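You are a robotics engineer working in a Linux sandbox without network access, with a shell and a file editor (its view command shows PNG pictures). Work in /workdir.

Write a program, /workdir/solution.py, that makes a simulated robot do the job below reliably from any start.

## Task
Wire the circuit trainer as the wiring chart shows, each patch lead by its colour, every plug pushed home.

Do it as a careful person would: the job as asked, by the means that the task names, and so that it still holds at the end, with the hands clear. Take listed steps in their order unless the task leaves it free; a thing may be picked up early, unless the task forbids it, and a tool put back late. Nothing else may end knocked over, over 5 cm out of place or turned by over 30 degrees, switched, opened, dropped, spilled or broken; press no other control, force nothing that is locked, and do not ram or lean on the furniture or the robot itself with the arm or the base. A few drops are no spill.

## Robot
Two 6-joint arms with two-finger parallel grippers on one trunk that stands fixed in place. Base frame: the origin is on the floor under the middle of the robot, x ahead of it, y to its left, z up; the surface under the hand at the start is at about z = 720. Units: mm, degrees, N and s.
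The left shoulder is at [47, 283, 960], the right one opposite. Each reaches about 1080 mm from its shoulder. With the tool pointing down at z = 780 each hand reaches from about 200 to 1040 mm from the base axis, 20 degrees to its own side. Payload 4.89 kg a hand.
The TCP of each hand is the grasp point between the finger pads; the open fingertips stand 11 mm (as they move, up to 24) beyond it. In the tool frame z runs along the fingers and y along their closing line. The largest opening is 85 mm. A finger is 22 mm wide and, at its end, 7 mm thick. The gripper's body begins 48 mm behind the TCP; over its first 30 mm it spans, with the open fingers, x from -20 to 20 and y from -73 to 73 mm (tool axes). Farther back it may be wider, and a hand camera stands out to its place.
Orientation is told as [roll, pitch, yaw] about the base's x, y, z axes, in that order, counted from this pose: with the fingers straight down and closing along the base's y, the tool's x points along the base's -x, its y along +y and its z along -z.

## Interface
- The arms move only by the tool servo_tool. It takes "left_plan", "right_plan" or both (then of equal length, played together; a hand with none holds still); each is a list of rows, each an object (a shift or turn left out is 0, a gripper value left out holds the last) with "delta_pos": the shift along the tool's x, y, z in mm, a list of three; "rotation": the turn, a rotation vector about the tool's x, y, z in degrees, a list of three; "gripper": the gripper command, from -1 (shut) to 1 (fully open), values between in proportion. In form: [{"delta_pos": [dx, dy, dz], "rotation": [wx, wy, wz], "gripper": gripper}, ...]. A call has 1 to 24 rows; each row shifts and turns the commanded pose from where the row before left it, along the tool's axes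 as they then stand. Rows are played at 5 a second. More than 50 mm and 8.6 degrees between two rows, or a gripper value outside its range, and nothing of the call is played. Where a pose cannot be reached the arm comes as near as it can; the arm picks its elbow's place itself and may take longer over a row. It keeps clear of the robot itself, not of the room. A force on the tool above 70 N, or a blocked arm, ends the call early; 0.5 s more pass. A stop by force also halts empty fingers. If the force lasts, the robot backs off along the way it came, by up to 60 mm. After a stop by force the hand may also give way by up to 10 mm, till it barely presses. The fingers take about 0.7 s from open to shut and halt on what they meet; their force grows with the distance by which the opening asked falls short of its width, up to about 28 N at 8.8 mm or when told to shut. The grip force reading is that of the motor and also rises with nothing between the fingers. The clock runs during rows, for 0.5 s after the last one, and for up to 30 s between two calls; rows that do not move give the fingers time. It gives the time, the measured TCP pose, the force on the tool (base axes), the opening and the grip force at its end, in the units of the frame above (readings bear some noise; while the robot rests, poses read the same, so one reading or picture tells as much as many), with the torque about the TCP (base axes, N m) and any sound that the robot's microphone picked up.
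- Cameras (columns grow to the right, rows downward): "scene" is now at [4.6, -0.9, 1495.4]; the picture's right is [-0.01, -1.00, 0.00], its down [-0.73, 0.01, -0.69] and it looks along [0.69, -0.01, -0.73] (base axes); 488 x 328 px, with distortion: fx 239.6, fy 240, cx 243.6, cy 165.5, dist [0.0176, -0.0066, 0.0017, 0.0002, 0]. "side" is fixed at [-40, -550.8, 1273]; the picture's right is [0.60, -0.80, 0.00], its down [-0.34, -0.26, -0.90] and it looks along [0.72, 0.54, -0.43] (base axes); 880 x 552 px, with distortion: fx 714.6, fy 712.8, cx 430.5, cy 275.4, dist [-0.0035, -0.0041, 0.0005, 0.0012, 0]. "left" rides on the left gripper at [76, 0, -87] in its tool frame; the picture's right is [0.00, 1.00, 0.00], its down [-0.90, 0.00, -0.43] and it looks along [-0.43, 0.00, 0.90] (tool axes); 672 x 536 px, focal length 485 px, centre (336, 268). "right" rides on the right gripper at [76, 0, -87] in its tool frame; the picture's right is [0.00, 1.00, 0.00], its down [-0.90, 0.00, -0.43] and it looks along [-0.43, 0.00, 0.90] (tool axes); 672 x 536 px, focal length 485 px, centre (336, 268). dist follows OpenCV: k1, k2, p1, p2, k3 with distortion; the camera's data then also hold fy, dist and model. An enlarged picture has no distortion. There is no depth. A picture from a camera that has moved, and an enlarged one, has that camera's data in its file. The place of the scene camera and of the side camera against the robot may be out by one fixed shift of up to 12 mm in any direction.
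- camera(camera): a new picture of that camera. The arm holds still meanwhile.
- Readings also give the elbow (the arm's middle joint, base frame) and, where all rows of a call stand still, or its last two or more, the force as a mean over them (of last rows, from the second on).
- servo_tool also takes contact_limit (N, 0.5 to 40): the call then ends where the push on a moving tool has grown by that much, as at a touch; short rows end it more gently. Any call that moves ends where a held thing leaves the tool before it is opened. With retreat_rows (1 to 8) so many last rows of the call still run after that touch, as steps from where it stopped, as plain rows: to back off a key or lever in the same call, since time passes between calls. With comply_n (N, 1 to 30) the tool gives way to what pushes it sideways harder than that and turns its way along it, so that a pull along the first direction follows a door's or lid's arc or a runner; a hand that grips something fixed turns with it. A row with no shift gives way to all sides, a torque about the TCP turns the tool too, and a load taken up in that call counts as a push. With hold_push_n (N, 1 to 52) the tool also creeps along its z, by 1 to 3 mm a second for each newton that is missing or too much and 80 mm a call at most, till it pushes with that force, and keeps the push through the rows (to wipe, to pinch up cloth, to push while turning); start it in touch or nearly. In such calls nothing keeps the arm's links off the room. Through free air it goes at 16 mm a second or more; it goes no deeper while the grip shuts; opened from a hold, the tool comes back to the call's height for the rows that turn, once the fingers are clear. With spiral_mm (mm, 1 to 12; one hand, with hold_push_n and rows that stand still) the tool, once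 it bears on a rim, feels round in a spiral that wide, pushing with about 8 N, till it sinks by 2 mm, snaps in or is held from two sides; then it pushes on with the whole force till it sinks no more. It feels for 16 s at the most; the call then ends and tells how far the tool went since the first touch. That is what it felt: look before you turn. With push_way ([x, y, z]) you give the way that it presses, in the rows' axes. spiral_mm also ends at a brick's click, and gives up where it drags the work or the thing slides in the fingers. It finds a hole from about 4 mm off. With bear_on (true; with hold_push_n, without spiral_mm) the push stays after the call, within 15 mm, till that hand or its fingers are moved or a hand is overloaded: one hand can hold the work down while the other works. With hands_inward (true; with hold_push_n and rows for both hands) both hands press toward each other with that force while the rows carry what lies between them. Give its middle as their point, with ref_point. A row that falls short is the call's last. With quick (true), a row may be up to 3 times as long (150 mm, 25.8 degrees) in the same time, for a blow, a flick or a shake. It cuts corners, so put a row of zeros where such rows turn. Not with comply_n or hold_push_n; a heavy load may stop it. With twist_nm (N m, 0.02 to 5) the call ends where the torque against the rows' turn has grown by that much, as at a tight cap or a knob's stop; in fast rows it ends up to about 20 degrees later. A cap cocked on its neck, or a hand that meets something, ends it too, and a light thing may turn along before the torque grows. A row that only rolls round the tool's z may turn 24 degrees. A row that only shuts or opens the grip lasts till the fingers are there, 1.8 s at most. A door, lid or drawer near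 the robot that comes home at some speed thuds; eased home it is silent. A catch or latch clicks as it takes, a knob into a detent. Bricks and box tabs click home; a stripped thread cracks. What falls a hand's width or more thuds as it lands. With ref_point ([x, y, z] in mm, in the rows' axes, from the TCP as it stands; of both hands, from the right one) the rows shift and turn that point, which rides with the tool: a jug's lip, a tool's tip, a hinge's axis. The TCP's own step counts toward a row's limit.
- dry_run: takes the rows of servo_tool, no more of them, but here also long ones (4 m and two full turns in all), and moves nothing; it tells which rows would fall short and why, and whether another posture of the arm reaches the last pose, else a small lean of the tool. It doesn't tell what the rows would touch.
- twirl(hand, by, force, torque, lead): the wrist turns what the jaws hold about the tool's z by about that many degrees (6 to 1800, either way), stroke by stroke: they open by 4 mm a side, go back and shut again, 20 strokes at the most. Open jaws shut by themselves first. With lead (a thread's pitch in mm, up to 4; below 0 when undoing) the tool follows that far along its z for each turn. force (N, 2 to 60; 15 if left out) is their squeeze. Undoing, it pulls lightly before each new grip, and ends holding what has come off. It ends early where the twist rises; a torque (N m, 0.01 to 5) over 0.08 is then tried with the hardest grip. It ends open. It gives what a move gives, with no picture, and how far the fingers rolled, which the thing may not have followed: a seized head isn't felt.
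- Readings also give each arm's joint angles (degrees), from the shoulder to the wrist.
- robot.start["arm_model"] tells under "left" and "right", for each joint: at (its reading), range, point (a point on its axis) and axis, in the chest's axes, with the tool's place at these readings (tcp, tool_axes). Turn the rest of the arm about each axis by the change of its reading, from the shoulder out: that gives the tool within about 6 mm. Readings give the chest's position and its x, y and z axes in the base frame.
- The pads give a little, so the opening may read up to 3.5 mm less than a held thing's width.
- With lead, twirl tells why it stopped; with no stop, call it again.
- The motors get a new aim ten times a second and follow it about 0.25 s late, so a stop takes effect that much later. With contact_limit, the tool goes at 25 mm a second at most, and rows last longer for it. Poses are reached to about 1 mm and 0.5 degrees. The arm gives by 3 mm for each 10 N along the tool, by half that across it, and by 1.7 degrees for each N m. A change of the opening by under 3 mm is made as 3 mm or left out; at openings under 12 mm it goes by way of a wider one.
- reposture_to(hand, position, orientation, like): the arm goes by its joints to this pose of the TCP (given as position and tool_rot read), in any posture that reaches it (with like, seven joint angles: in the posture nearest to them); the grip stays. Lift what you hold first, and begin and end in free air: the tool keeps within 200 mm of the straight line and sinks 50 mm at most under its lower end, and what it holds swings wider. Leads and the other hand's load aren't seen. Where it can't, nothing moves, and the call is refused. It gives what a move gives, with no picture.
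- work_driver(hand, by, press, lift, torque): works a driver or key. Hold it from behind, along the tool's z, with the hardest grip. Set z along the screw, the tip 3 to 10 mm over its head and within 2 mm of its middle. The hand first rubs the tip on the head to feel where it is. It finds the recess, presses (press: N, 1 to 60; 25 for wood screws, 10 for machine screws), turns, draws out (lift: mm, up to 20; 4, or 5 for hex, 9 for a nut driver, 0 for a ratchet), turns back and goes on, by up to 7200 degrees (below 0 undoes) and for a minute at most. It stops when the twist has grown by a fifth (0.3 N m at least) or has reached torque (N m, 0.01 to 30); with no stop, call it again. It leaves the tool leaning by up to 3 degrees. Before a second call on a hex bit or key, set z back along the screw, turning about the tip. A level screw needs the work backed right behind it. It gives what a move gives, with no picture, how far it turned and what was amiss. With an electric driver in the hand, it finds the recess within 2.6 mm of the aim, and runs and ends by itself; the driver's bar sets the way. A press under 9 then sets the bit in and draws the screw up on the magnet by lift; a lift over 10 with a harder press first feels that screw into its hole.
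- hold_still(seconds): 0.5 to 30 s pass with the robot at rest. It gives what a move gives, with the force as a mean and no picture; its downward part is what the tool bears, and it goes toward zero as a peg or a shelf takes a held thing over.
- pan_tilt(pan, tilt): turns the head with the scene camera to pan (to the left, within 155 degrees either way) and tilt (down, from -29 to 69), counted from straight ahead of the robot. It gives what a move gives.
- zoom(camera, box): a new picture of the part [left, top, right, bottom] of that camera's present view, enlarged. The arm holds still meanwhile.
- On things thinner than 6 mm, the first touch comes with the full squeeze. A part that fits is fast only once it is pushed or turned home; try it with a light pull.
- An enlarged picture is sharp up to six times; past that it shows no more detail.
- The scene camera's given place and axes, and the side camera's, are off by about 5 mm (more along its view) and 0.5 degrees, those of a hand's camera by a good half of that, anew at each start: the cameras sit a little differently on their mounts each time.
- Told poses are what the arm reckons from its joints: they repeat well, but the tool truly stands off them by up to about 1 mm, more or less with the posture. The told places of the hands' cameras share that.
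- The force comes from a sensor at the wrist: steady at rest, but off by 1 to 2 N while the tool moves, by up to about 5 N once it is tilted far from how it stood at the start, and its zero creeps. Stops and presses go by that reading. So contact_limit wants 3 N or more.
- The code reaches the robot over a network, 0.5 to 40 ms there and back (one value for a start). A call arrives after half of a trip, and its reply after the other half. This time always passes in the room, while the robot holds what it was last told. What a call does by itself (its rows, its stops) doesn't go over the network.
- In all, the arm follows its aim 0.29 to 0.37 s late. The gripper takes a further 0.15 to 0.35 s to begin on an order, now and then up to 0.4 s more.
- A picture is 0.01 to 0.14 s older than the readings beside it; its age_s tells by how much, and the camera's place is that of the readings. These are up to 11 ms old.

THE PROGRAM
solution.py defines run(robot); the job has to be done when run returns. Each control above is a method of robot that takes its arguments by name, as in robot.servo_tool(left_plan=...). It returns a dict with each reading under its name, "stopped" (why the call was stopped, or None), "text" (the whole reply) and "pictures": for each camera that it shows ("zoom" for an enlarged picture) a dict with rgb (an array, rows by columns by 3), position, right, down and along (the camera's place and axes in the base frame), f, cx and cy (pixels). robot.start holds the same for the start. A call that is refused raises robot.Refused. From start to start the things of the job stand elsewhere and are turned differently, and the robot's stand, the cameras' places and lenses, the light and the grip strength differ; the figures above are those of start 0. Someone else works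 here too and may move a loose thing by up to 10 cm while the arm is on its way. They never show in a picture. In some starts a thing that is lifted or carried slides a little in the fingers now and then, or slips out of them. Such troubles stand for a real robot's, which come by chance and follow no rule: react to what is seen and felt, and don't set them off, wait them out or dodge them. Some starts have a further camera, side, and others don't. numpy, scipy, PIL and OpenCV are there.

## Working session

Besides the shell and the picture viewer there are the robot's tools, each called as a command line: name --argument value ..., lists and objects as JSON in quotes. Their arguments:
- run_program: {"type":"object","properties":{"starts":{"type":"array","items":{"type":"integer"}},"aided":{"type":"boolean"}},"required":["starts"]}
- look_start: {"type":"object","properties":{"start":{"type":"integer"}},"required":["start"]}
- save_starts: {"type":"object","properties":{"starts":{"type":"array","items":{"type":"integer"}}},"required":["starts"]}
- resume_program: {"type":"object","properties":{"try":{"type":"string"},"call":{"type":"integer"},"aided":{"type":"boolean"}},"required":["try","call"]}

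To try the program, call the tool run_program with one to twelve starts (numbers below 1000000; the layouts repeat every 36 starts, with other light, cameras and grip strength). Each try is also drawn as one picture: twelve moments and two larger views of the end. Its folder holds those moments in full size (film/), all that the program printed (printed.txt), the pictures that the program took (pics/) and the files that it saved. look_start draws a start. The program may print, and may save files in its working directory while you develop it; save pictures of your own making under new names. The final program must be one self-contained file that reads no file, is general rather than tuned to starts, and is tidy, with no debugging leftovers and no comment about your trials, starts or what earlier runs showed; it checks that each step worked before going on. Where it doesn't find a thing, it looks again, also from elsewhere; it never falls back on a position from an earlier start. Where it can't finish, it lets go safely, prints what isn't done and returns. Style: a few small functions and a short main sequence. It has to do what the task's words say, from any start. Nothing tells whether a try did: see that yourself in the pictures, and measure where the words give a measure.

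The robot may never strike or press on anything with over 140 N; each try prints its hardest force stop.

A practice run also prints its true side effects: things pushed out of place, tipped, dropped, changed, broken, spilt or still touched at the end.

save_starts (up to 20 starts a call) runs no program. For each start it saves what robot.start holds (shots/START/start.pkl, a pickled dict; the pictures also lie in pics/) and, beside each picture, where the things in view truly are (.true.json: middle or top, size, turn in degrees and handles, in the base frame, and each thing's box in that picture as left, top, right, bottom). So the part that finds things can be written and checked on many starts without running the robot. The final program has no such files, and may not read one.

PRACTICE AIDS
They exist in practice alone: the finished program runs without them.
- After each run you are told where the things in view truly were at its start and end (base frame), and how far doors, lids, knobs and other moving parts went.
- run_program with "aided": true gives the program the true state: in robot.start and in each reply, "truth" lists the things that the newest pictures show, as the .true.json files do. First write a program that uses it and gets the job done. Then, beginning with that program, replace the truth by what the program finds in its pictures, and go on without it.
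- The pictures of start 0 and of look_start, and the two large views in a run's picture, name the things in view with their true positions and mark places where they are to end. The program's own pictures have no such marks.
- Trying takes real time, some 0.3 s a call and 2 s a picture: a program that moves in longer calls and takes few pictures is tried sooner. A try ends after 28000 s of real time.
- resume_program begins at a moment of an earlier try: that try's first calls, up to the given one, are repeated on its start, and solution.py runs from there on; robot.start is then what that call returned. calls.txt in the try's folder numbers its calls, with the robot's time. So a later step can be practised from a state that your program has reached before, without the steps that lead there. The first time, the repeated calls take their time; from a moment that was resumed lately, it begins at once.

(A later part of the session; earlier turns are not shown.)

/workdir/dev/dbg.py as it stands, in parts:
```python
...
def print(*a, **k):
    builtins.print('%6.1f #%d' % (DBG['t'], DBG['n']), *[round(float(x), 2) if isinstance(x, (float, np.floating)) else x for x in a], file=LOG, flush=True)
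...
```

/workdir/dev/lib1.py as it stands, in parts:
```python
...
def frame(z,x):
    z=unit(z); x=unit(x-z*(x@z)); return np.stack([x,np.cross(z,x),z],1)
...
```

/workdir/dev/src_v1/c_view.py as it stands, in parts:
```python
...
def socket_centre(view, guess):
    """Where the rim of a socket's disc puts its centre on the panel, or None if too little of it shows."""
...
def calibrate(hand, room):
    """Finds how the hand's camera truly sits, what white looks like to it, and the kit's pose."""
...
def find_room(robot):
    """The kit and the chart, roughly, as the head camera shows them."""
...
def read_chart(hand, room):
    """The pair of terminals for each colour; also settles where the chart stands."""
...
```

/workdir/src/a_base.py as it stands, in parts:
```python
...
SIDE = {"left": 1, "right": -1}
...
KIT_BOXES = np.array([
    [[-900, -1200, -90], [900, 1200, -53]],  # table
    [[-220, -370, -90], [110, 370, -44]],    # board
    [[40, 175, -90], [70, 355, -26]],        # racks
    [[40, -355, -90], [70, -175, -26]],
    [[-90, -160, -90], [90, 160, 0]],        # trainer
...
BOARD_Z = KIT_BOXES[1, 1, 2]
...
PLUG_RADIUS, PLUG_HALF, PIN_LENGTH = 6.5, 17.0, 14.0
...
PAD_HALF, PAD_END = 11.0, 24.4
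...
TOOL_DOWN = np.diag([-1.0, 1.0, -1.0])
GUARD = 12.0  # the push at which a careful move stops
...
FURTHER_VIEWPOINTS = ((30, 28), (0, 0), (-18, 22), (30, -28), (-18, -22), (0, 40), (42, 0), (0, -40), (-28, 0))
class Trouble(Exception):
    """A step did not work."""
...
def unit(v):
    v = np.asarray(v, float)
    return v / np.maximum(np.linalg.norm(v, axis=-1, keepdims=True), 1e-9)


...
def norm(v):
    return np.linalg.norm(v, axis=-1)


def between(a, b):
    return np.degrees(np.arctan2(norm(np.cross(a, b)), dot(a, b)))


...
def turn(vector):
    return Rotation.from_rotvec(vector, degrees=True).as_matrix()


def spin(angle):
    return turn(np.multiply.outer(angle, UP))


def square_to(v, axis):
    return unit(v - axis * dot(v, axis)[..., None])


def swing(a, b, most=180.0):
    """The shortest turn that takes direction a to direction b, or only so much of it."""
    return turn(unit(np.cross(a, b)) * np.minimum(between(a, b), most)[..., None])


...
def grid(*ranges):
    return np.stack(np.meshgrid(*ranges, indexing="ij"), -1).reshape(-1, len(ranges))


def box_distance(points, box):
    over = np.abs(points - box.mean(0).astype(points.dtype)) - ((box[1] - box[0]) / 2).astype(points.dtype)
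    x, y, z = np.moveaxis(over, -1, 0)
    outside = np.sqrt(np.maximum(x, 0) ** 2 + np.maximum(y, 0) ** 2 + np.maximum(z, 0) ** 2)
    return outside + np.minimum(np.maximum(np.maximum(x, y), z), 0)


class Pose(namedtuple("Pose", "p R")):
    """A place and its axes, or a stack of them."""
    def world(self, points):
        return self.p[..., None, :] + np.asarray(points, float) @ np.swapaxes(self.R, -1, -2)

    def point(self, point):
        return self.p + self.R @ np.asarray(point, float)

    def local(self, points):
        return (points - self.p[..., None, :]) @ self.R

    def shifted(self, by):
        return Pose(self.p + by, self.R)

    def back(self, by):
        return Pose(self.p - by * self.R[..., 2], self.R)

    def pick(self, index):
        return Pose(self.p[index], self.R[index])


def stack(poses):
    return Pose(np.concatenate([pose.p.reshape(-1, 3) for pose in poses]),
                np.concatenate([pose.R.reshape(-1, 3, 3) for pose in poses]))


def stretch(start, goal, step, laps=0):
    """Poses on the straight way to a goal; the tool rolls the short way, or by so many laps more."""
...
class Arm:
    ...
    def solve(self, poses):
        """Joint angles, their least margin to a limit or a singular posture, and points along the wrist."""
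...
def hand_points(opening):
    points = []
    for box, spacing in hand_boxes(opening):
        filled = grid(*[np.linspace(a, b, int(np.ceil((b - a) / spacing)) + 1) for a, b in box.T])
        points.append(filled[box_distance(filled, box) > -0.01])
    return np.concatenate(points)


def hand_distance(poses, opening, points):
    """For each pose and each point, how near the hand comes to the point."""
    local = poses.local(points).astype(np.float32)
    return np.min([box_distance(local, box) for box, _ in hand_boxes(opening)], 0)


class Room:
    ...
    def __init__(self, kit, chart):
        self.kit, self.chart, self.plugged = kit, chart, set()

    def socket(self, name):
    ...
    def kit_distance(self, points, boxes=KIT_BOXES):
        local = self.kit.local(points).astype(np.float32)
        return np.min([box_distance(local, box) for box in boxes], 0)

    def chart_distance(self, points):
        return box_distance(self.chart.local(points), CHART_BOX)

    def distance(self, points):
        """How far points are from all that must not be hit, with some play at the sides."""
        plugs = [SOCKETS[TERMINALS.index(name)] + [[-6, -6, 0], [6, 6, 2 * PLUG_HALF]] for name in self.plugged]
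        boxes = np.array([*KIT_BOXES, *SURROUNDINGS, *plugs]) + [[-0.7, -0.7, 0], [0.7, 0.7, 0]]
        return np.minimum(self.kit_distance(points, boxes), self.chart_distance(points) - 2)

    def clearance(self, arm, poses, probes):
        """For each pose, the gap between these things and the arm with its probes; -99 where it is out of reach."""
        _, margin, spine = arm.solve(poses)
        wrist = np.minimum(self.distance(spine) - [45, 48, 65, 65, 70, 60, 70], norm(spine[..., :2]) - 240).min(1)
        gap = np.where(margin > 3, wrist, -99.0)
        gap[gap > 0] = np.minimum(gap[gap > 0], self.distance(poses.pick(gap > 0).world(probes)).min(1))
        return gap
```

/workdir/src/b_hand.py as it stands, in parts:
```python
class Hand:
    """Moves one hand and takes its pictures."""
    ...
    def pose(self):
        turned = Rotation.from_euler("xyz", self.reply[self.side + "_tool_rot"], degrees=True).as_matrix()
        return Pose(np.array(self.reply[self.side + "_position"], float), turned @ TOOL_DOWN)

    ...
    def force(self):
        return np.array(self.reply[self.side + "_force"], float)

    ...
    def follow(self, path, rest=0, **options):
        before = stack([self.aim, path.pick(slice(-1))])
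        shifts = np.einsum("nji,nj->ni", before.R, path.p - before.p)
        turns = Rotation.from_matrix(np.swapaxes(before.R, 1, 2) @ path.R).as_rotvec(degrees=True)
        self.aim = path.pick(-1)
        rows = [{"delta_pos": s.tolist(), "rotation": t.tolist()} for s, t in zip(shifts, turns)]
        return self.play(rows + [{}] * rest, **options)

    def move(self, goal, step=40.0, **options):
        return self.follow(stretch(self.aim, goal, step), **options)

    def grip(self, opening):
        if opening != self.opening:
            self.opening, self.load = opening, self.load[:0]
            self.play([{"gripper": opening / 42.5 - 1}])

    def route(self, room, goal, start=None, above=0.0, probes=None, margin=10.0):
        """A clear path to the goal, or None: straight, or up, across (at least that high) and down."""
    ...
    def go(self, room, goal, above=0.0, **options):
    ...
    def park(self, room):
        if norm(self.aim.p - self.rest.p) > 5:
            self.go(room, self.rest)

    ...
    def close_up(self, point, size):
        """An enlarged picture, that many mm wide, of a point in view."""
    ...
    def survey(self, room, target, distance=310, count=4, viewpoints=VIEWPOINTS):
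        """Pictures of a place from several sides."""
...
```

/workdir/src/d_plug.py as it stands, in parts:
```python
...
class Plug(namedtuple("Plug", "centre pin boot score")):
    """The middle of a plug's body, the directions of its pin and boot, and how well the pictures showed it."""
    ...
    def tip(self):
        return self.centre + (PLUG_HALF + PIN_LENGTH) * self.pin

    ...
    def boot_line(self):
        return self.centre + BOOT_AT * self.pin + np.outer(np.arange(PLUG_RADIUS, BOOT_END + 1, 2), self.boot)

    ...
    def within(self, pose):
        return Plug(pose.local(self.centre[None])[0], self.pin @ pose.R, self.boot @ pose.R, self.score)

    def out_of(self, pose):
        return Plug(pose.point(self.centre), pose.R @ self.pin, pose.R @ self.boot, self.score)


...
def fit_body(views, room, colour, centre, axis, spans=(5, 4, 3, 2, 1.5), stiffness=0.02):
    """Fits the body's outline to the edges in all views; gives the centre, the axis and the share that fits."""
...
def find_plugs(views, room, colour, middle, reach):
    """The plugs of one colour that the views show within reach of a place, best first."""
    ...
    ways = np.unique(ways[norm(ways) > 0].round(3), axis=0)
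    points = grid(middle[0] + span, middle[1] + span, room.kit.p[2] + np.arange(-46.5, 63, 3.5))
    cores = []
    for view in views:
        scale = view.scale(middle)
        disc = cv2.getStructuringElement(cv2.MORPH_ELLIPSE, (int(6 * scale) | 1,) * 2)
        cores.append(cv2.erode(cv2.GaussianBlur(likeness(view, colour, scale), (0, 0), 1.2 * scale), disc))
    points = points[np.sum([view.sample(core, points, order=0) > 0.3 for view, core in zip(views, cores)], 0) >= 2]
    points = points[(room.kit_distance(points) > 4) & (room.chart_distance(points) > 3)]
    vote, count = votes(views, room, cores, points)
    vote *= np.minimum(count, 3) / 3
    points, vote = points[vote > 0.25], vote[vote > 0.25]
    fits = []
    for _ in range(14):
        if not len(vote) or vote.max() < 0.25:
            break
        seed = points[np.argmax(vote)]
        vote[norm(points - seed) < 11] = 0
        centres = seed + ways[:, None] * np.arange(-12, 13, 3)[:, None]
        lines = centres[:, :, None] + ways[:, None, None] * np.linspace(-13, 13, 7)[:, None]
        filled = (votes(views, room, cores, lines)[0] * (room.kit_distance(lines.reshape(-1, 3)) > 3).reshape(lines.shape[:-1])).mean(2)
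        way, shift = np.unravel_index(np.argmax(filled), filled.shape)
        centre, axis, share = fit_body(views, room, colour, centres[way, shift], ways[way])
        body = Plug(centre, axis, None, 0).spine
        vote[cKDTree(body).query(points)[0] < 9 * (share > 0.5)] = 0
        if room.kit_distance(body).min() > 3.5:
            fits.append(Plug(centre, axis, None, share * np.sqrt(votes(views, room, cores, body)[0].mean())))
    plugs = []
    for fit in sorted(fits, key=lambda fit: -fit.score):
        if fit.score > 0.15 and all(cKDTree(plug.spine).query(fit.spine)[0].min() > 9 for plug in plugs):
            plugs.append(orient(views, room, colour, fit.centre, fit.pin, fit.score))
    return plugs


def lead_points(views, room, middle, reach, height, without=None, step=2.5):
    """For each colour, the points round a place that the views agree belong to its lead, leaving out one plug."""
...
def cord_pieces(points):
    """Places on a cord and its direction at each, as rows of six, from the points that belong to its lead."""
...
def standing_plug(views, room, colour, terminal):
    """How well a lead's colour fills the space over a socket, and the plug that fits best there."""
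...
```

```bash
cd /workdir; python - <<'E'
def sub(path, old, new):
    s=open(path).read(); assert s.count(old)==1,(path,old,s.count(old)); open(path,'w').write(s.replace(old,new))
D='src/d_plug.py'
sub(D,"        if room.kit_distance(body).min() > 3.5:\n","        if room.distance(body).min() > 3:\n")
sub(D,"points = points[(room.kit_distance(points) > 4) & (room.chart_distance(points) > 3)]","points = points[room.distance(points) > 3.5]")
sub('src/a_base.py',"""        self.kit, self.chart, self.plugged = kit, chart, set()
""","""        self.kit, self.chart, self.plugged = kit, chart, set()
""")
E
cat > src/e_plan.py <<'E'


# ---------------------------------------------------------------- planning

# The slack of a grasp is the length of cord between the fingers and the plug.
Grasp = namedtuple("Grasp", "cost pose opening slack")

# Angles between the fingers and the pin at which a plug can be stood up, each with its cost.
# Above 0 the pin leans towards the camera.
LEANS = {0: 0.0, 15: 0.0, 30: 0.0, 45: 0.5, 60: 2.0, -15: 1.0, -60: 4.0, -75: 4.0}
AZIMUTHS = np.arange(0.0, 360.0, 15.0)
DICE = np.random.default_rng(0)


def turning(a, b):
    """The angle between two sets of axes."""
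    return np.degrees(np.arccos(np.clip((np.sum(a * b, axis=(-2, -1)) - 1) / 2, -1, 1)))


def pinches(point, axis, leans, shifts, bites):
    """Poses that pinch a rod from above, with a corner of the pads so far along it and so far past it; and their leans."""
    roll, lean, shift, bite = grid(AZIMUTHS, leans, shifts, bites).T[..., None]
    closing = turn(roll * axis) @ unit(np.cross(axis, [1e-3, 0, 1]))
    beside, sign, sin, cos = np.cross(closing, axis), np.where(lean < 0, -1, 1), np.sin(np.radians(lean)), np.cos(np.radians(lean))
    axes = np.stack([sin * axis + cos * beside, closing, cos * axis - sin * beside], -1)
    corner = point + shift * axis - sign * bite * beside
    from_above = axes[:, 2, 2] < -0.35
    return Pose(corner + sign * PAD_HALF * axes[..., 0] - PAD_END * axes[..., 2], axes).pick(from_above), lean[from_above, 0]


def hold(poses, line):
    """How many of a line's points are well between the pads."""
    x, _, z = np.moveaxis(poses.local(line), -1, 0)
    return np.clip(np.minimum(PAD_HALF - np.abs(x), PAD_END - z) / 3, 0, 1).sum(1)


def tangle(poses, opening, leads):
    """The cost of the leads that lie between or under the fingers, or in the rest of the hand's way."""
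    fingers = np.array([[-PAD_HALF - 1, -opening / 2 - 7, PAD_END - 36], [PAD_HALF + 1, opening / 2 + 7, PAD_END]])
    near = leads[norm(leads - poses.p.mean(0)) < 70]
    pinched = (box_distance(poses.local(near), fingers) < 0).sum(1)
    brushed = (hand_distance(poses, opening, leads[::6]) < 1).sum(1)
    return 1.5 * np.sqrt(pinched) + 0.8 * np.sqrt(brushed)


def rate(hand, room, poses, costs, openings, spared, gap, leads, slack=0.0):
    """The best of these poses, as grasps, that keep clear of the kit and stay that far from the spared points."""
    grasps = []
    for extra, opening in enumerate(openings):
        tips = grid([-PAD_HALF, PAD_HALF], np.outer([-1, 1], [5, opening / 2 + 7]).ravel(), [PAD_END])
        index = np.flatnonzero(np.isfinite(costs))
        index = index[room.distance(poses.pick(index).world(tips)).min(1) > 0.6]
        for width in (opening, opening - 9):
            index = index[hand_distance(poses.pick(index), width, spared).min(1) > gap]
        index = index[hand.arm.solve(poses.pick(index))[1] > 5]
        index = index[np.argsort(costs[index])[:700]]
        clear = room.clearance(hand.arm, poses.pick(index), hand_points(opening))
        index, clear = index[clear > 0.6], clear[clear > 0.6]
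        if len(index):
            total = costs[index] + extra + np.maximum(1.2 - clear, 0) + tangle(poses.pick(index), opening, leads)
            grasps += [Grasp(cost, poses.pick(i), opening, slack) for cost, i in zip(total, index)]
    return grasps


def alike(a, b, angle):
    return norm(a.pose.p - b.pose.p) < 22 and turning(a.pose.R, b.pose.R) < angle


def distinct(grasps, count=20):
    """The cheapest grasps, no two alike."""
    chosen = []
    for grasp in sorted(grasps, key=lambda grasp: grasp.cost):
        if len(chosen) < count and not any(alike(grasp, other, 10) for other in chosen):
            chosen.append(grasp)
    return chosen


def body_pinches(plug, axis, leans):
    poses, lean = pinches(plug.centre, axis, leans, np.arange(-26, 5, 2), (4.2, 4.9, 5.6, 8, 11))
    held = hold(poses, plug.centre + np.outer(np.arange(0.5 - PLUG_HALF, PLUG_HALF), plug.pin))
    return poses, lean, np.where(held > 4, 14 / np.maximum(held, 4), np.inf)


def seating_grasps(hand, room, plug, leads):
    """Grasps in which a plug can be stood in a socket."""
    poses, lean, costs = body_pinches(plug, plug.pin, list(LEANS))
    lowest = ((poses.world([[-PAD_HALF, 0, PAD_END], [PAD_HALF, 0, PAD_END]]) - plug.centre) @ plug.pin).max(1)
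    hides_pin = np.maximum(poses.R[:, :, 0] @ plug.boot - 0.3, 0)
    costs = np.where(lowest < 10, costs + [LEANS[a] for a in lean] + 3 * hides_pin, np.inf)
    return distinct(rate(hand, room, poses, costs, (22.0, 17.0), plug.boot_line, 3.8, leads))


def underside(room, plug):
    """The side on which to lay a plug: as it lies but not on its boot, or turned over if its cord holds the pin up."""
    flank, level = np.cross(plug.pin, plug.boot), square_to(-UP, plug.pin)
    upper_flank = flank if flank[2] > 0 else -flank
    if plug.pin[2] > 0.3 and room.kit_distance(plug.tip[None])[0] > 8:
        return upper_flank
    return level if level @ plug.boot < 0 else -upper_flank


def moving_grasps(hand, room, plug, cord, leads):
    """Grasps on a plug's body or on its cord in which it can be laid down elsewhere."""
    grasps, below = [], underside(room, plug)

    def awkwardness(poses):
        return 0.12 * np.maximum(between(poses.R[..., 2], below) - max(50, between(-UP, below) - 60), 0)

    for axis in (plug.pin, -plug.pin):
        poses, _, costs = body_pinches(plug, axis, [0, 30, 45, 60, 75, 90, -30, -60, -75])
        grasps += rate(hand, room, poses, costs + awkwardness(poses), (22.0, 17.0), plug.boot_line, 3.8, leads)
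    pieces = np.r_[[np.r_[plug.boot_line[-1] + 3 * plug.boot, plug.boot]], cord_pieces(cord)]
    gaps = norm(pieces[:, None, :3] - pieces[:, :3])
    slacks = 10 + dijkstra(gaps * np.clip(gaps / 16, 1, 2.5), indices=0)
    for slack, piece in sorted(zip(slacks, pieces.tolist()))[:18]:
        place, way = np.reshape(piece, (2, 3))
        poses, _ = pinches(place, way, (70, 90, -70), (-11,), (1.2, 2.5, 4, 6))
        line = place + np.outer(np.arange(-8, 9, 2), way)
        held, others = hold(poses, line), leads[cKDTree(line).query(leads)[0] > 7.5]
        costs = np.where(held > 2, 2 + 14 / np.maximum(held, 2) + 0.04 * slack + awkwardness(poses), np.inf)
        grasps += rate(hand, room, poses, costs, (15.0,), plug.surface, 1.5, others, slack)
    return distinct(grasps, 30)


def upright(held, socket, height, azimuths):
    """Tool poses that hold a plug upright with its tip that high over a socket."""
    axes = spin(azimuths) @ TOOL_DOWN @ swing(held.pin, UP)
    return Pose(socket + height * UP - axes @ held.tip, axes)


def hovers(hand, room, held, axes, terminal, leads, wanted):
    """Poses over a terminal from which a held plug can be set in, its cord clear of the wanted terminals; best first."""
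    socket = room.socket(terminal)
    poses = upright(held, socket, -PIN_LENGTH, AZIMUTHS)
    stages = stack([poses, poses.shifted(50 * UP), poses.back(35)])
    gap = room.clearance(hand.arm, stages, hand_points(22.0)).reshape(3, -1).min(0)
    margin = hand.arm.solve(stages)[1].reshape(3, -1).min(0)
    costs = 0.3 * np.maximum(10 - gap, 0) + 0.15 * np.maximum(15 - margin, 0) + 0.004 * turning(poses.R, axes)
    boots = poses.R @ held.boot
    cords = socket + boots[:, None] * np.arange(20.0, 101, 10)[:, None]
    for other in wanted - {terminal}:
        costs += 4 * np.exp(-(norm(cords - room.socket(other)).min(1) / 22) ** 2)
    costs += 1.5 * (room.distance(cords[:, :3] + 10 * UP).min(1) < 2) + 0.6 * (boots @ room.kit.R[:, 0] + 1)
    costs += tangle(poses, 22.0, leads)
    return [(costs[i], poses.pick(i).shifted((PIN_LENGTH + 45) * UP)) for i in np.argsort(costs) if gap[i] > 4]


def easy_to_take(hand, room, spot, pins):
    """For a plug that lies at a spot in each of these directions, the share of nearby directions that let the hand come from its tail."""
    along = square_to(pins, UP)
    axes = np.stack([unit(along + 1.2 * UP), np.cross(UP, along) * -1, unit(1.2 * along - UP)], -1)
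    axes[..., 1] = np.cross(axes[..., 2], axes[..., 0])
    poses = Pose(spot + 15 * UP - 25 * axes[..., 2], axes)
    free = np.minimum(room.clearance(hand.arm, poses, hand_points(22.0)), room.clearance(hand.arm, poses.back(50), hand_points(22.0)))
    return ndimage.uniform_filter1d((free > 3) * 1.0, 5, mode="wrap")


def resting_poses(hand, room, held, below, anchor, reach, leads, chance):
    """Poses that lay a held plug on the open part of the board, within reach of its other end; best first."""
    spots = room.kit.world(grid(np.arange(-180, 0, 20), np.arange(-330, 331, 30), [BOARD_Z + PLUG_RADIUS]))
    costs = 0.1 * np.maximum(75 - room.kit_distance(spots, KIT_BOXES[2:]), 0) + 0.1 * np.maximum(norm(spots - anchor) - reach, 0)
    costs += 0.1 * np.maximum(45 - cKDTree(leads).query(spots)[0], 0) + 0.01 * norm(spots - hand.aim.p)
    costs += chance * DICE.random(len(costs))
    options = []
    for index, tilt in product(np.argsort(costs)[:6], (58, 40)):
        axes = spin(AZIMUTHS) @ TOOL_DOWN @ swing(below, UP, 180) @ swing(UP, below) @ swing(UP, below, tilt).T
        lowest = (hand.probes @ axes[0, 2]).min()
        places = spots[index] - axes @ held.centre
        places[:, 2] = room.kit.p[2] + BOARD_Z + 1.5 - lowest
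        poses = Pose(places, axes)
        gap = np.minimum(room.clearance(hand.arm, poses, hand.probes), room.clearance(hand.arm, poses.back(35), hand.probes))
        drop = (held.surface @ axes[0, 2]).min() - lowest
        total = costs[index] + 0.2 * drop + 0.15 * between(axes[0] @ below, -UP) + 0.01 * turning(axes, hand.aim.R)
        total -= 8 * easy_to_take(hand, room, spots[index], axes @ held.pin) + 1.5 * axes @ held.boot @ unit(anchor - spots[index])
        total += chance * DICE.random(len(total))
        options += [(total[i], poses.pick(i)) for i in np.flatnonzero(gap > 1)]
    return [pose for _, pose in sorted(options, key=lambda option: option[0])]
E
python - <<'E'
def sub(path, old, new):
    s=open(path).read(); assert s.count(old)==1,(path,old,s.count(old)); open(path,'w').write(s.replace(old,new))
P='/workdir/src/e_plan.py'
sub(P,"TOOL_DOWN @ swing(below, UP, 180) @ swing(UP, below) @ swing(UP, below, tilt).T","TOOL_DOWN @ swing(UP, below, tilt).T")
sub(P,"""    axes = np.stack([unit(along + 1.2 * UP), np.cross(UP, along) * -1, unit(1.2 * along - UP)], -1)
    axes[..., 1] = np.cross(axes[..., 2], axes[..., 0])
""","""    axes = np.stack([unit(along + 1.2 * UP), np.cross(along, UP), unit(1.2 * along - UP)], -1)
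""")
E
python -c "
import numpy as np
UP=np.array([0,0,1.]);a=np.array([1,0,0.]);x=a+1.2*UP;z=1.2*a-UP;print(np.cross(z,x),np.cross(a,UP))"
```

```text
[ 0.   -2.44  0.  ] [ 0. -1.  0.]
```

```bash
cd /workdir; cat > src/f_work.py <<'E'


# ---------------------------------------------------------------- handling one plug

def look_again(hand, room, colour, guesses, stiffness, spans):
    """A plug's pose as one enlarged picture shows it, starting from each guess in turn until one fits well."""
    view, best = hand.close_up(guesses[0].centre + 7 * guesses[0].pin, 80), None
    for guess in guesses:
        centre, pin, share = fit_body([view], room, colour, guess.centre, guess.pin, spans, stiffness)
        if best is None or share > best.score + 0.08:
            best = Plug(centre, pin, square_to(guess.boot, pin), share)
        if best.score > 0.65:
            break
    return best, view


def find_in_hand(hand, room, colour, held):
    """Where a held plug now sits between the fingers; it may have slid or turned."""
    pivot = np.array([0.0, 0.0, PAD_END - 8])
    slips = [Pose(pivot - turn([0, angle, 0]) @ pivot + slide * held.pin, turn([0, angle, 0]))
             for slide, angle in product((0, 6, -6), (0, 20, -20))]
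    guesses = [held.out_of(slip).out_of(hand.pose) for slip in slips]
    seen, view = look_again(hand, room, colour, guesses, 0.1, (7, 5, 4, 3, 2, 1.5, 1, 1))
    held = seen.within(hand.pose) if seen.score > 0.35 else held
    hand.load = held.surface
    return held, view


def take(hand, room, colour, plug, grasp):
    """Grips and lifts a plug; gives its pose in the tool's frame."""
    hand.grip(grasp.opening)
    hand.go(room, grasp.pose.back(50), above=room.kit.p[2] + 120, rest=1)
    pose = grasp.pose
    if not grasp.slack:
        seen, _ = look_again(hand, room, colour, [plug], 0.5, (4, 3, 2, 1.5, 1))
        if seen.score < 0.15:
            raise Trouble("the plug is not where it was seen")
        if seen.score > 0.4:
            change = swing(plug.pin, seen.pin)
            pose, plug = Pose(seen.centre + change @ (pose.p - plug.centre), change @ pose.R), seen
            pose = pose.shifted(UP * np.clip(0.8 - room.clearance(hand.arm, stack([pose]), hand.probes)[0], 0, 2))
    if hand.follow(stack([stretch(hand.aim, pose.back(10), 10), stretch(pose.back(10), pose, 2)]), contact_limit=6):
        if norm(hand.pose.p - pose.p) > 3.5:
            raise Trouble("the fingers met something on their way to the plug")
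        hand.move(hand.pose.shifted(0.5 * UP))
    hand.grip(0.0)
    if not (1.0 < hand.width < 8 if grasp.slack else 11.5 < hand.width < 14.2):
        hand.grip(grasp.opening)
        raise Trouble("the fingers did not close on the plug")
    held, standing = plug.within(hand.pose), plug.pin[2] < -0.9
    hand.load = held.surface
    hand.carefully(hand.aim.shifted(35 * (-plug.pin if standing else UP)), 7, 20 if standing else GUARD)
    return held


def let_go(hand, opening):
    hand.grip(opening)
    hand.carefully(hand.aim.back(35), 10)


def lay_down(hand, room, poses, slack):
    """Lays what the hand holds down at the first of these poses that it has a clear way to."""
    above = room.kit.p[2] + max(90, 40 + slack)
    pose = next((pose for pose in poses[:30] if hand.route(room, pose.shifted(25 * UP), above=above)), None)
    if pose is None:
        raise Trouble("there is no room to lay the plug down")
    hand.go(room, pose.shifted(25 * UP), above=above, contact_limit=GUARD)
    hand.move(pose, step=3, contact_limit=5)
    let_go(hand, 28.0)


def set_in(hand, room, colour, held, terminal):
    """Lowers a held plug's pin into a socket, and corrects its aim where it lands beside the hole."""
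    socket = room.socket(terminal)
    for _ in range(5):
        axes = swing(hand.aim.R @ held.pin, -UP) @ hand.aim.R
        touch = Pose(socket - axes @ held.tip, axes)
        hand.carefully(touch.shifted(4 * UP), 8)
        hand.move(touch.shifted(-(PIN_LENGTH + 2) * UP), step=1.2, contact_limit=8)
        if hand.pose.point(held.tip)[2] < socket[2] - 3:
            hand.move(touch.shifted(-(PIN_LENGTH + 4) * UP), step=1.2, contact_limit=14)
            return
        held, view = find_in_hand(hand, room, colour, held)
        seen = socket_centre(view, socket)
        socket = socket if seen is None else seen
        plug = held.out_of(hand.pose)
        sight = unit(plug.tip - view.camera.p)
        slide = np.clip((socket[2] - plug.tip[2]) / sight[2], -4, 4)
        held = plug._replace(centre=plug.centre + slide * sight).within(hand.pose)
        hand.move(hand.aim.shifted(4 * UP))
    raise Trouble("the pin did not find socket " + terminal)


def fingertips_over(hand, room, poses, costs, height):
    """Shuts the fingers and brings them that high over the cheapest pose that can be reached; gives that pose."""
    hand.grip(0.0)
    for pose in map(poses.pick, np.argsort(costs)[:np.isfinite(costs).sum()]):
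        over = pose.shifted(height * UP)
        if hand.route(room, over, above=over.p[2]):
            hand.go(room, over, above=over.p[2], contact_limit=GUARD)
            return pose
    raise Trouble("the fingertips cannot get there")


def press_home(hand, room, terminal, leads):
    """Presses a plug down with the shut fingertips, ever harder, until it snaps in at its full depth."""
    top = room.socket(terminal) + (2 * PLUG_HALF + PAD_END - 0.3) * UP
    poses = Pose(np.tile(top, (len(AZIMUTHS), 1)), spin(AZIMUTHS) @ TOOL_DOWN)
    home = fingertips_over(hand, room, poses, 0.02 * turning(poses.R, hand.aim.R) + tangle(poses, 0.0, leads), 24)
    unloaded, push = hand.force[2], 0.0
    hand.move(home.shifted(-6 * UP), step=3, rest=1)
    for _ in range(10):
        push = hand.force[2] - unloaded
        if push > 47 or "snap" in hand.reply["text"] or hand.pose.p[2] < top[2] - 3:
            break
        hand.move(hand.aim.shifted(-np.clip((52 - push) / 3.3, 2, 5) * UP), step=2.5, rest=1)
    proud = hand.pose.p[2] - top[2]
    hand.move(home.shifted(45 * UP), step=15)
    if abs(proud) > 2.2:
        raise Trouble("the plug did not go home in socket " + terminal)


def lying_over(room, terminal, leads):
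    """The points of these leads that are in the way of a plug for this terminal."""
    offsets = leads - room.socket(terminal)
    return leads[(norm(offsets[:, :2]) < 7) & (offsets[:, 2] < 45)]


def sweep_aside(hand, room, terminal, leads, chance):
    """Pushes a cord that lies over a socket aside with the shut fingertips."""
    socket, axes = room.socket(terminal), spin(AZIMUTHS) @ TOOL_DOWN
    ways, offset = axes[:, :, 0], lying_over(room, terminal, leads).mean(0) - socket
    starts = Pose(socket + (PAD_END + 1.3) * UP - 20 * ways, axes)
    gaps = [room.clearance(hand.arm, starts.shifted(length * ways), hand_points(13.0)) for length in (0, 15, 30, 45)]
    costs = tangle(starts, 0.0, leads) - 0.5 * ways @ offset + chance * DICE.random(len(ways))
    start = fingertips_over(hand, room, starts, np.where(np.min(gaps, 0) > 0.5, costs, np.inf), 55)
    hand.move(start, step=4, contact_limit=4)
    hand.move(hand.aim.shifted(45 * start.R[:, 0]), step=4, contact_limit=5)
    hand.carefully(hand.aim.shifted(70 * UP), 10)
E
cat > src/g_job.py <<'E'


# ---------------------------------------------------------------- the job

# A plan without a terminal only moves its plug into the open. The anchor is the lead's other end.
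Plan = namedtuple("Plan", "cost hand plug grasp terminal anchor")
REGIONS = [(60, 290), (60, -290), (-120, 260), (-120, -260), (-80, 0), (130, 110), (130, -110),
           (200, 340), (200, -340), (20, 480), (20, -480), (-280, 0)]


def merged(leads, but=None):
    return np.concatenate([np.zeros((1, 3))] + [points for colour, points in leads.items() if colour != but])


class Job:
    """The state of the work: what is wired, where loose plugs were last seen and what has been tried."""

    def __init__(self, robot):
        self.robot, self.hands = robot, [Hand(robot, side) for side in SIDE]
        self.room, self.wiring, self.on_panel, self.home = None, {}, {}, set()
        self.last_seen, self.failed, self.moves, self.fixes = {}, [], Counter(), Counter()

    def get_ready(self):
        for hand in self.hands:
            hand.move(hand.rest)
        self.room = find_room(self.robot)
        for hand in self.hands:
            calibrate(self.switch_to(hand), self.room)
        self.wiring = read_chart(self.hands[-1], self.room)
        self.check_panel(self.hands[-1])

    def switch_to(self, hand):
        for other in self.hands:
            if other is not hand:
                other.park(self.room)
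        self.room.kit = hand.kit or self.room.kit
        return hand

    def hand_for(self, point):
        return self.switch_to(self.hands[int(self.room.kit.local(point[None])[0, 1] < 0)])

    def ends(self, colour=None):
        return {name for lead, ends in self.wiring.items() for name in ends if colour in (None, lead)}

    def wanted(self, colour=None):
        """The terminals that still lack their plug."""
        return self.ends(colour) - self.room.plugged

    def check_panel(self, hand):
        """Looks at which plugs stand in their sockets and at how the cords lie over the panel."""
        room, middle = self.room, self.room.kit.point([-50, 0, 0])
        views = hand.survey(room, middle, 370)
        self.on_panel = lead_points(views, room, middle, 190, 150, step=3.0)
        for colour, name in ((colour, name) for colour in COLOURS for name in self.wiring[colour]):
            filled, plug = standing_plug(views, room, colour, name)
            offset = plug.centre - room.socket(name) - PLUG_HALF * UP
            if filled < 0.3 and plug.score < 0.4:
                room.plugged.discard(name)
            elif plug.score > 0.5 and norm(offset[:2]) < 2.5 and plug.pin[2] < -0.98 and offset[2] < PIN_LENGTH - 1.5:
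                room.plugged.add(name)
                self.home -= {name} if offset[2] > 2.5 else set()
        self.home &= room.plugged

    def loose_plugs(self, views, colour, spot):
        """The lead's loose plugs in these views; a faint one no longer counts where taking it has failed."""
        plugs = [plug for plug in find_plugs(views, self.room, colour, spot, 170)
                 if plug.score > min(0.3 + 0.12 * len(self.failures(plug)), 0.6)][:len(self.wanted(colour))]
        if plugs:
            self.last_seen[colour] = np.mean([plug.centre for plug in plugs], 0)
        return plugs

    def failures(self, plug):
        return [plan for plan in self.failed if norm(plan.plug.centre - plug.centre) < 12]

    def doubt(self, plan):
        """The cost of a plan's likeness to those that failed, and of a plug that hardly showed."""
        again = [1 + alike(plan.grasp, old.grasp, 181) + 5 * alike(plan.grasp, old.grasp, 25) for old in self.failures(plan.plug)]
        return sum(again) + 15 * max(0.55 - plan.plug.score, 0)

    def hovers(self, hand, colour, held, axes, terminal):
        return hovers(hand, self.room, held, axes, terminal, merged(self.on_panel, colour), self.wanted())

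    def workable(self, plan, colour):
        """Whether the hand has a clear way to the plan's grasp, and on to its terminal."""
        hand, grasp, room = plan.hand, plan.grasp, self.room
        probes, held, way = hand_points(grasp.opening), plan.plug.within(grasp.pose), stretch(grasp.pose, grasp.pose.back(50), 6)
        if room.clearance(hand.arm, way, probes).min() < 0.6 or not hand.route(room, way.pick(-1), above=room.kit.p[2] + 120, probes=probes):
            return False
        return not plan.terminal or any(
            hand.route(room, pose, grasp.pose.shifted(35 * UP), room.kit.p[2] + 115, np.r_[probes, held.surface])
            for _, pose in self.hovers(hand, colour, held, grasp.pose.R, plan.terminal)[:3])

    def best_plan(self, views, colour, plugs):
        """The cheapest way to go on with a lead: setting a plug in, or moving it into the open. None if there is none."""
        room, plans = self.room, []
        seated = [room.socket(name) for name in self.ends(colour) & room.plugged]
        for plug in plugs:
            anchor = (seated + [other.centre for other in plugs if other is not plug] + [plug.centre])[0]
            points = lead_points(views, room, plug.centre, 120, 110, plug)
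            for hand in self.hands:
                across = 0.01 * max(-SIDE[hand.side] * plug.centre[1], 0) + (hand.side != views[0].side)
                for grasp, terminal in product(seating_grasps(hand, room, plug, merged(points)), self.wanted(colour)):
                    far = 0.03 * max(norm(room.socket(terminal) - anchor) - 200, 0) * (not seated)
                    plans += [Plan(grasp.cost + cost + far + across, hand, plug, grasp, terminal, anchor)
                              for cost, _ in self.hovers(hand, colour, plug.within(grasp.pose), grasp.pose.R, terminal)[:1]]
                if hand.side == views[0].side:
                    plans += [Plan(grasp.cost + 8 + 4 * self.moves[colour], hand, plug, grasp, None, anchor)
                              for grasp in moving_grasps(hand, room, plug, points[colour], merged(points))]
        plans.sort(key=lambda plan: plan.cost + self.doubt(plan))
        return next((plan for plan in plans[:60] if self.workable(plan, colour)), None)

    def search(self, colour):
        """Looks for a lead's loose plugs, first where they were last seen, until there is a plan for one."""
        spots = [self.room.kit.point([x, y, -30]) for x, y in REGIONS]
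        if colour in self.last_seen:
            spots = sorted(spots + [self.last_seen[colour]], key=lambda spot: norm(spot - self.last_seen[colour]))
        for spot in spots:
            hand = self.hand_for(spot)
            views = hand.survey(self.room, spot)
            for other in set(COLOURS) - set(self.last_seen) - {colour}:
                self.loose_plugs(views, other, spot)
            plugs = self.loose_plugs(views, colour, spot)
            plan = self.best_plan(views, colour, plugs)
            if plugs and not (plan and plan.plug.score > 0.6 and norm(plan.plug.centre - spot) < 130):
                for plug in [plan.plug] if plan else plugs:
                    views += hand.survey(self.room, plug.centre, 240, 3, FURTHER_VIEWPOINTS)
                plan = self.best_plan(views, colour, self.loose_plugs(views, colour, self.last_seen[colour]))
            if plan:
                return plan, views
        raise Trouble("no loose plug could be found and reached")

    def seat(self, hand, colour, held, terminal):
        """Carries a held plug over its socket, sets it in and lets go."""
        above = self.room.kit.p[2] + 115
        held, _ = find_in_hand(hand, self.room, colour, held)
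        poses = [pose for _, pose in self.hovers(hand, colour, held, hand.aim.R, terminal)]
        pose = next((pose for pose in poses if hand.route(self.room, pose, above=above)), None)
        if pose is None:
            raise Trouble("the plug cannot be stood in socket " + terminal)
        hand.go(self.room, pose, above=above, contact_limit=GUARD, rest=1)
        held, _ = find_in_hand(hand, self.room, colour, held)
        set_in(hand, self.room, colour, held, terminal)
        self.room.plugged.add(terminal)
        let_go(hand, 22.0)

    def move_aside(self, colour, plan, held, views):
        """Lays a held plug in the open, where it is easy to take again."""
        hand, room, slack = plan.hand, self.room, plan.grasp.slack
        below = (underside(room, plan.plug) if slack < 45 else -UP) @ plan.grasp.pose.R
        leads = lead_points(views, room, room.kit.point([-90, 250 * SIDE[views[0].side], -40]), 130, 30, step=3.5)
        leads = np.r_[merged(leads, colour), merged(self.on_panel, colour)]
        poses = resting_poses(hand, room, held, below, plan.anchor, 210 - slack / 2, leads, 2 * self.moves[colour])
        self.moves[colour] += 1
        lay_down(hand, room, poses, slack)

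    def carry_out(self, colour, plan, views):
        hand = self.switch_to(plan.hand)
        self.failed.append(plan)
        held = take(hand, self.room, colour, plan.plug, plan.grasp)
        try:
            if plan.terminal:
                self.seat(hand, colour, held, plan.terminal)
        finally:
            if hand.holds:
                self.move_aside(colour, plan, held, views)
        self.failed.pop()

    def advance(self, colour):
        """One step with a lead: a socket is cleared, a plug is pushed home, or one is moved into the open."""
        room, others = self.room, merged(self.on_panel, colour)
        covered = [name for name in self.wanted(colour) if len(lying_over(room, name, others)) > 3 and self.fixes[name] < 3]
        proud = self.ends(colour) & room.plugged - self.home
        if not proud and not covered:
            plan, views = self.search(colour)
            self.carry_out(colour, plan, views)
E
echo
```

```text
(no output)
```

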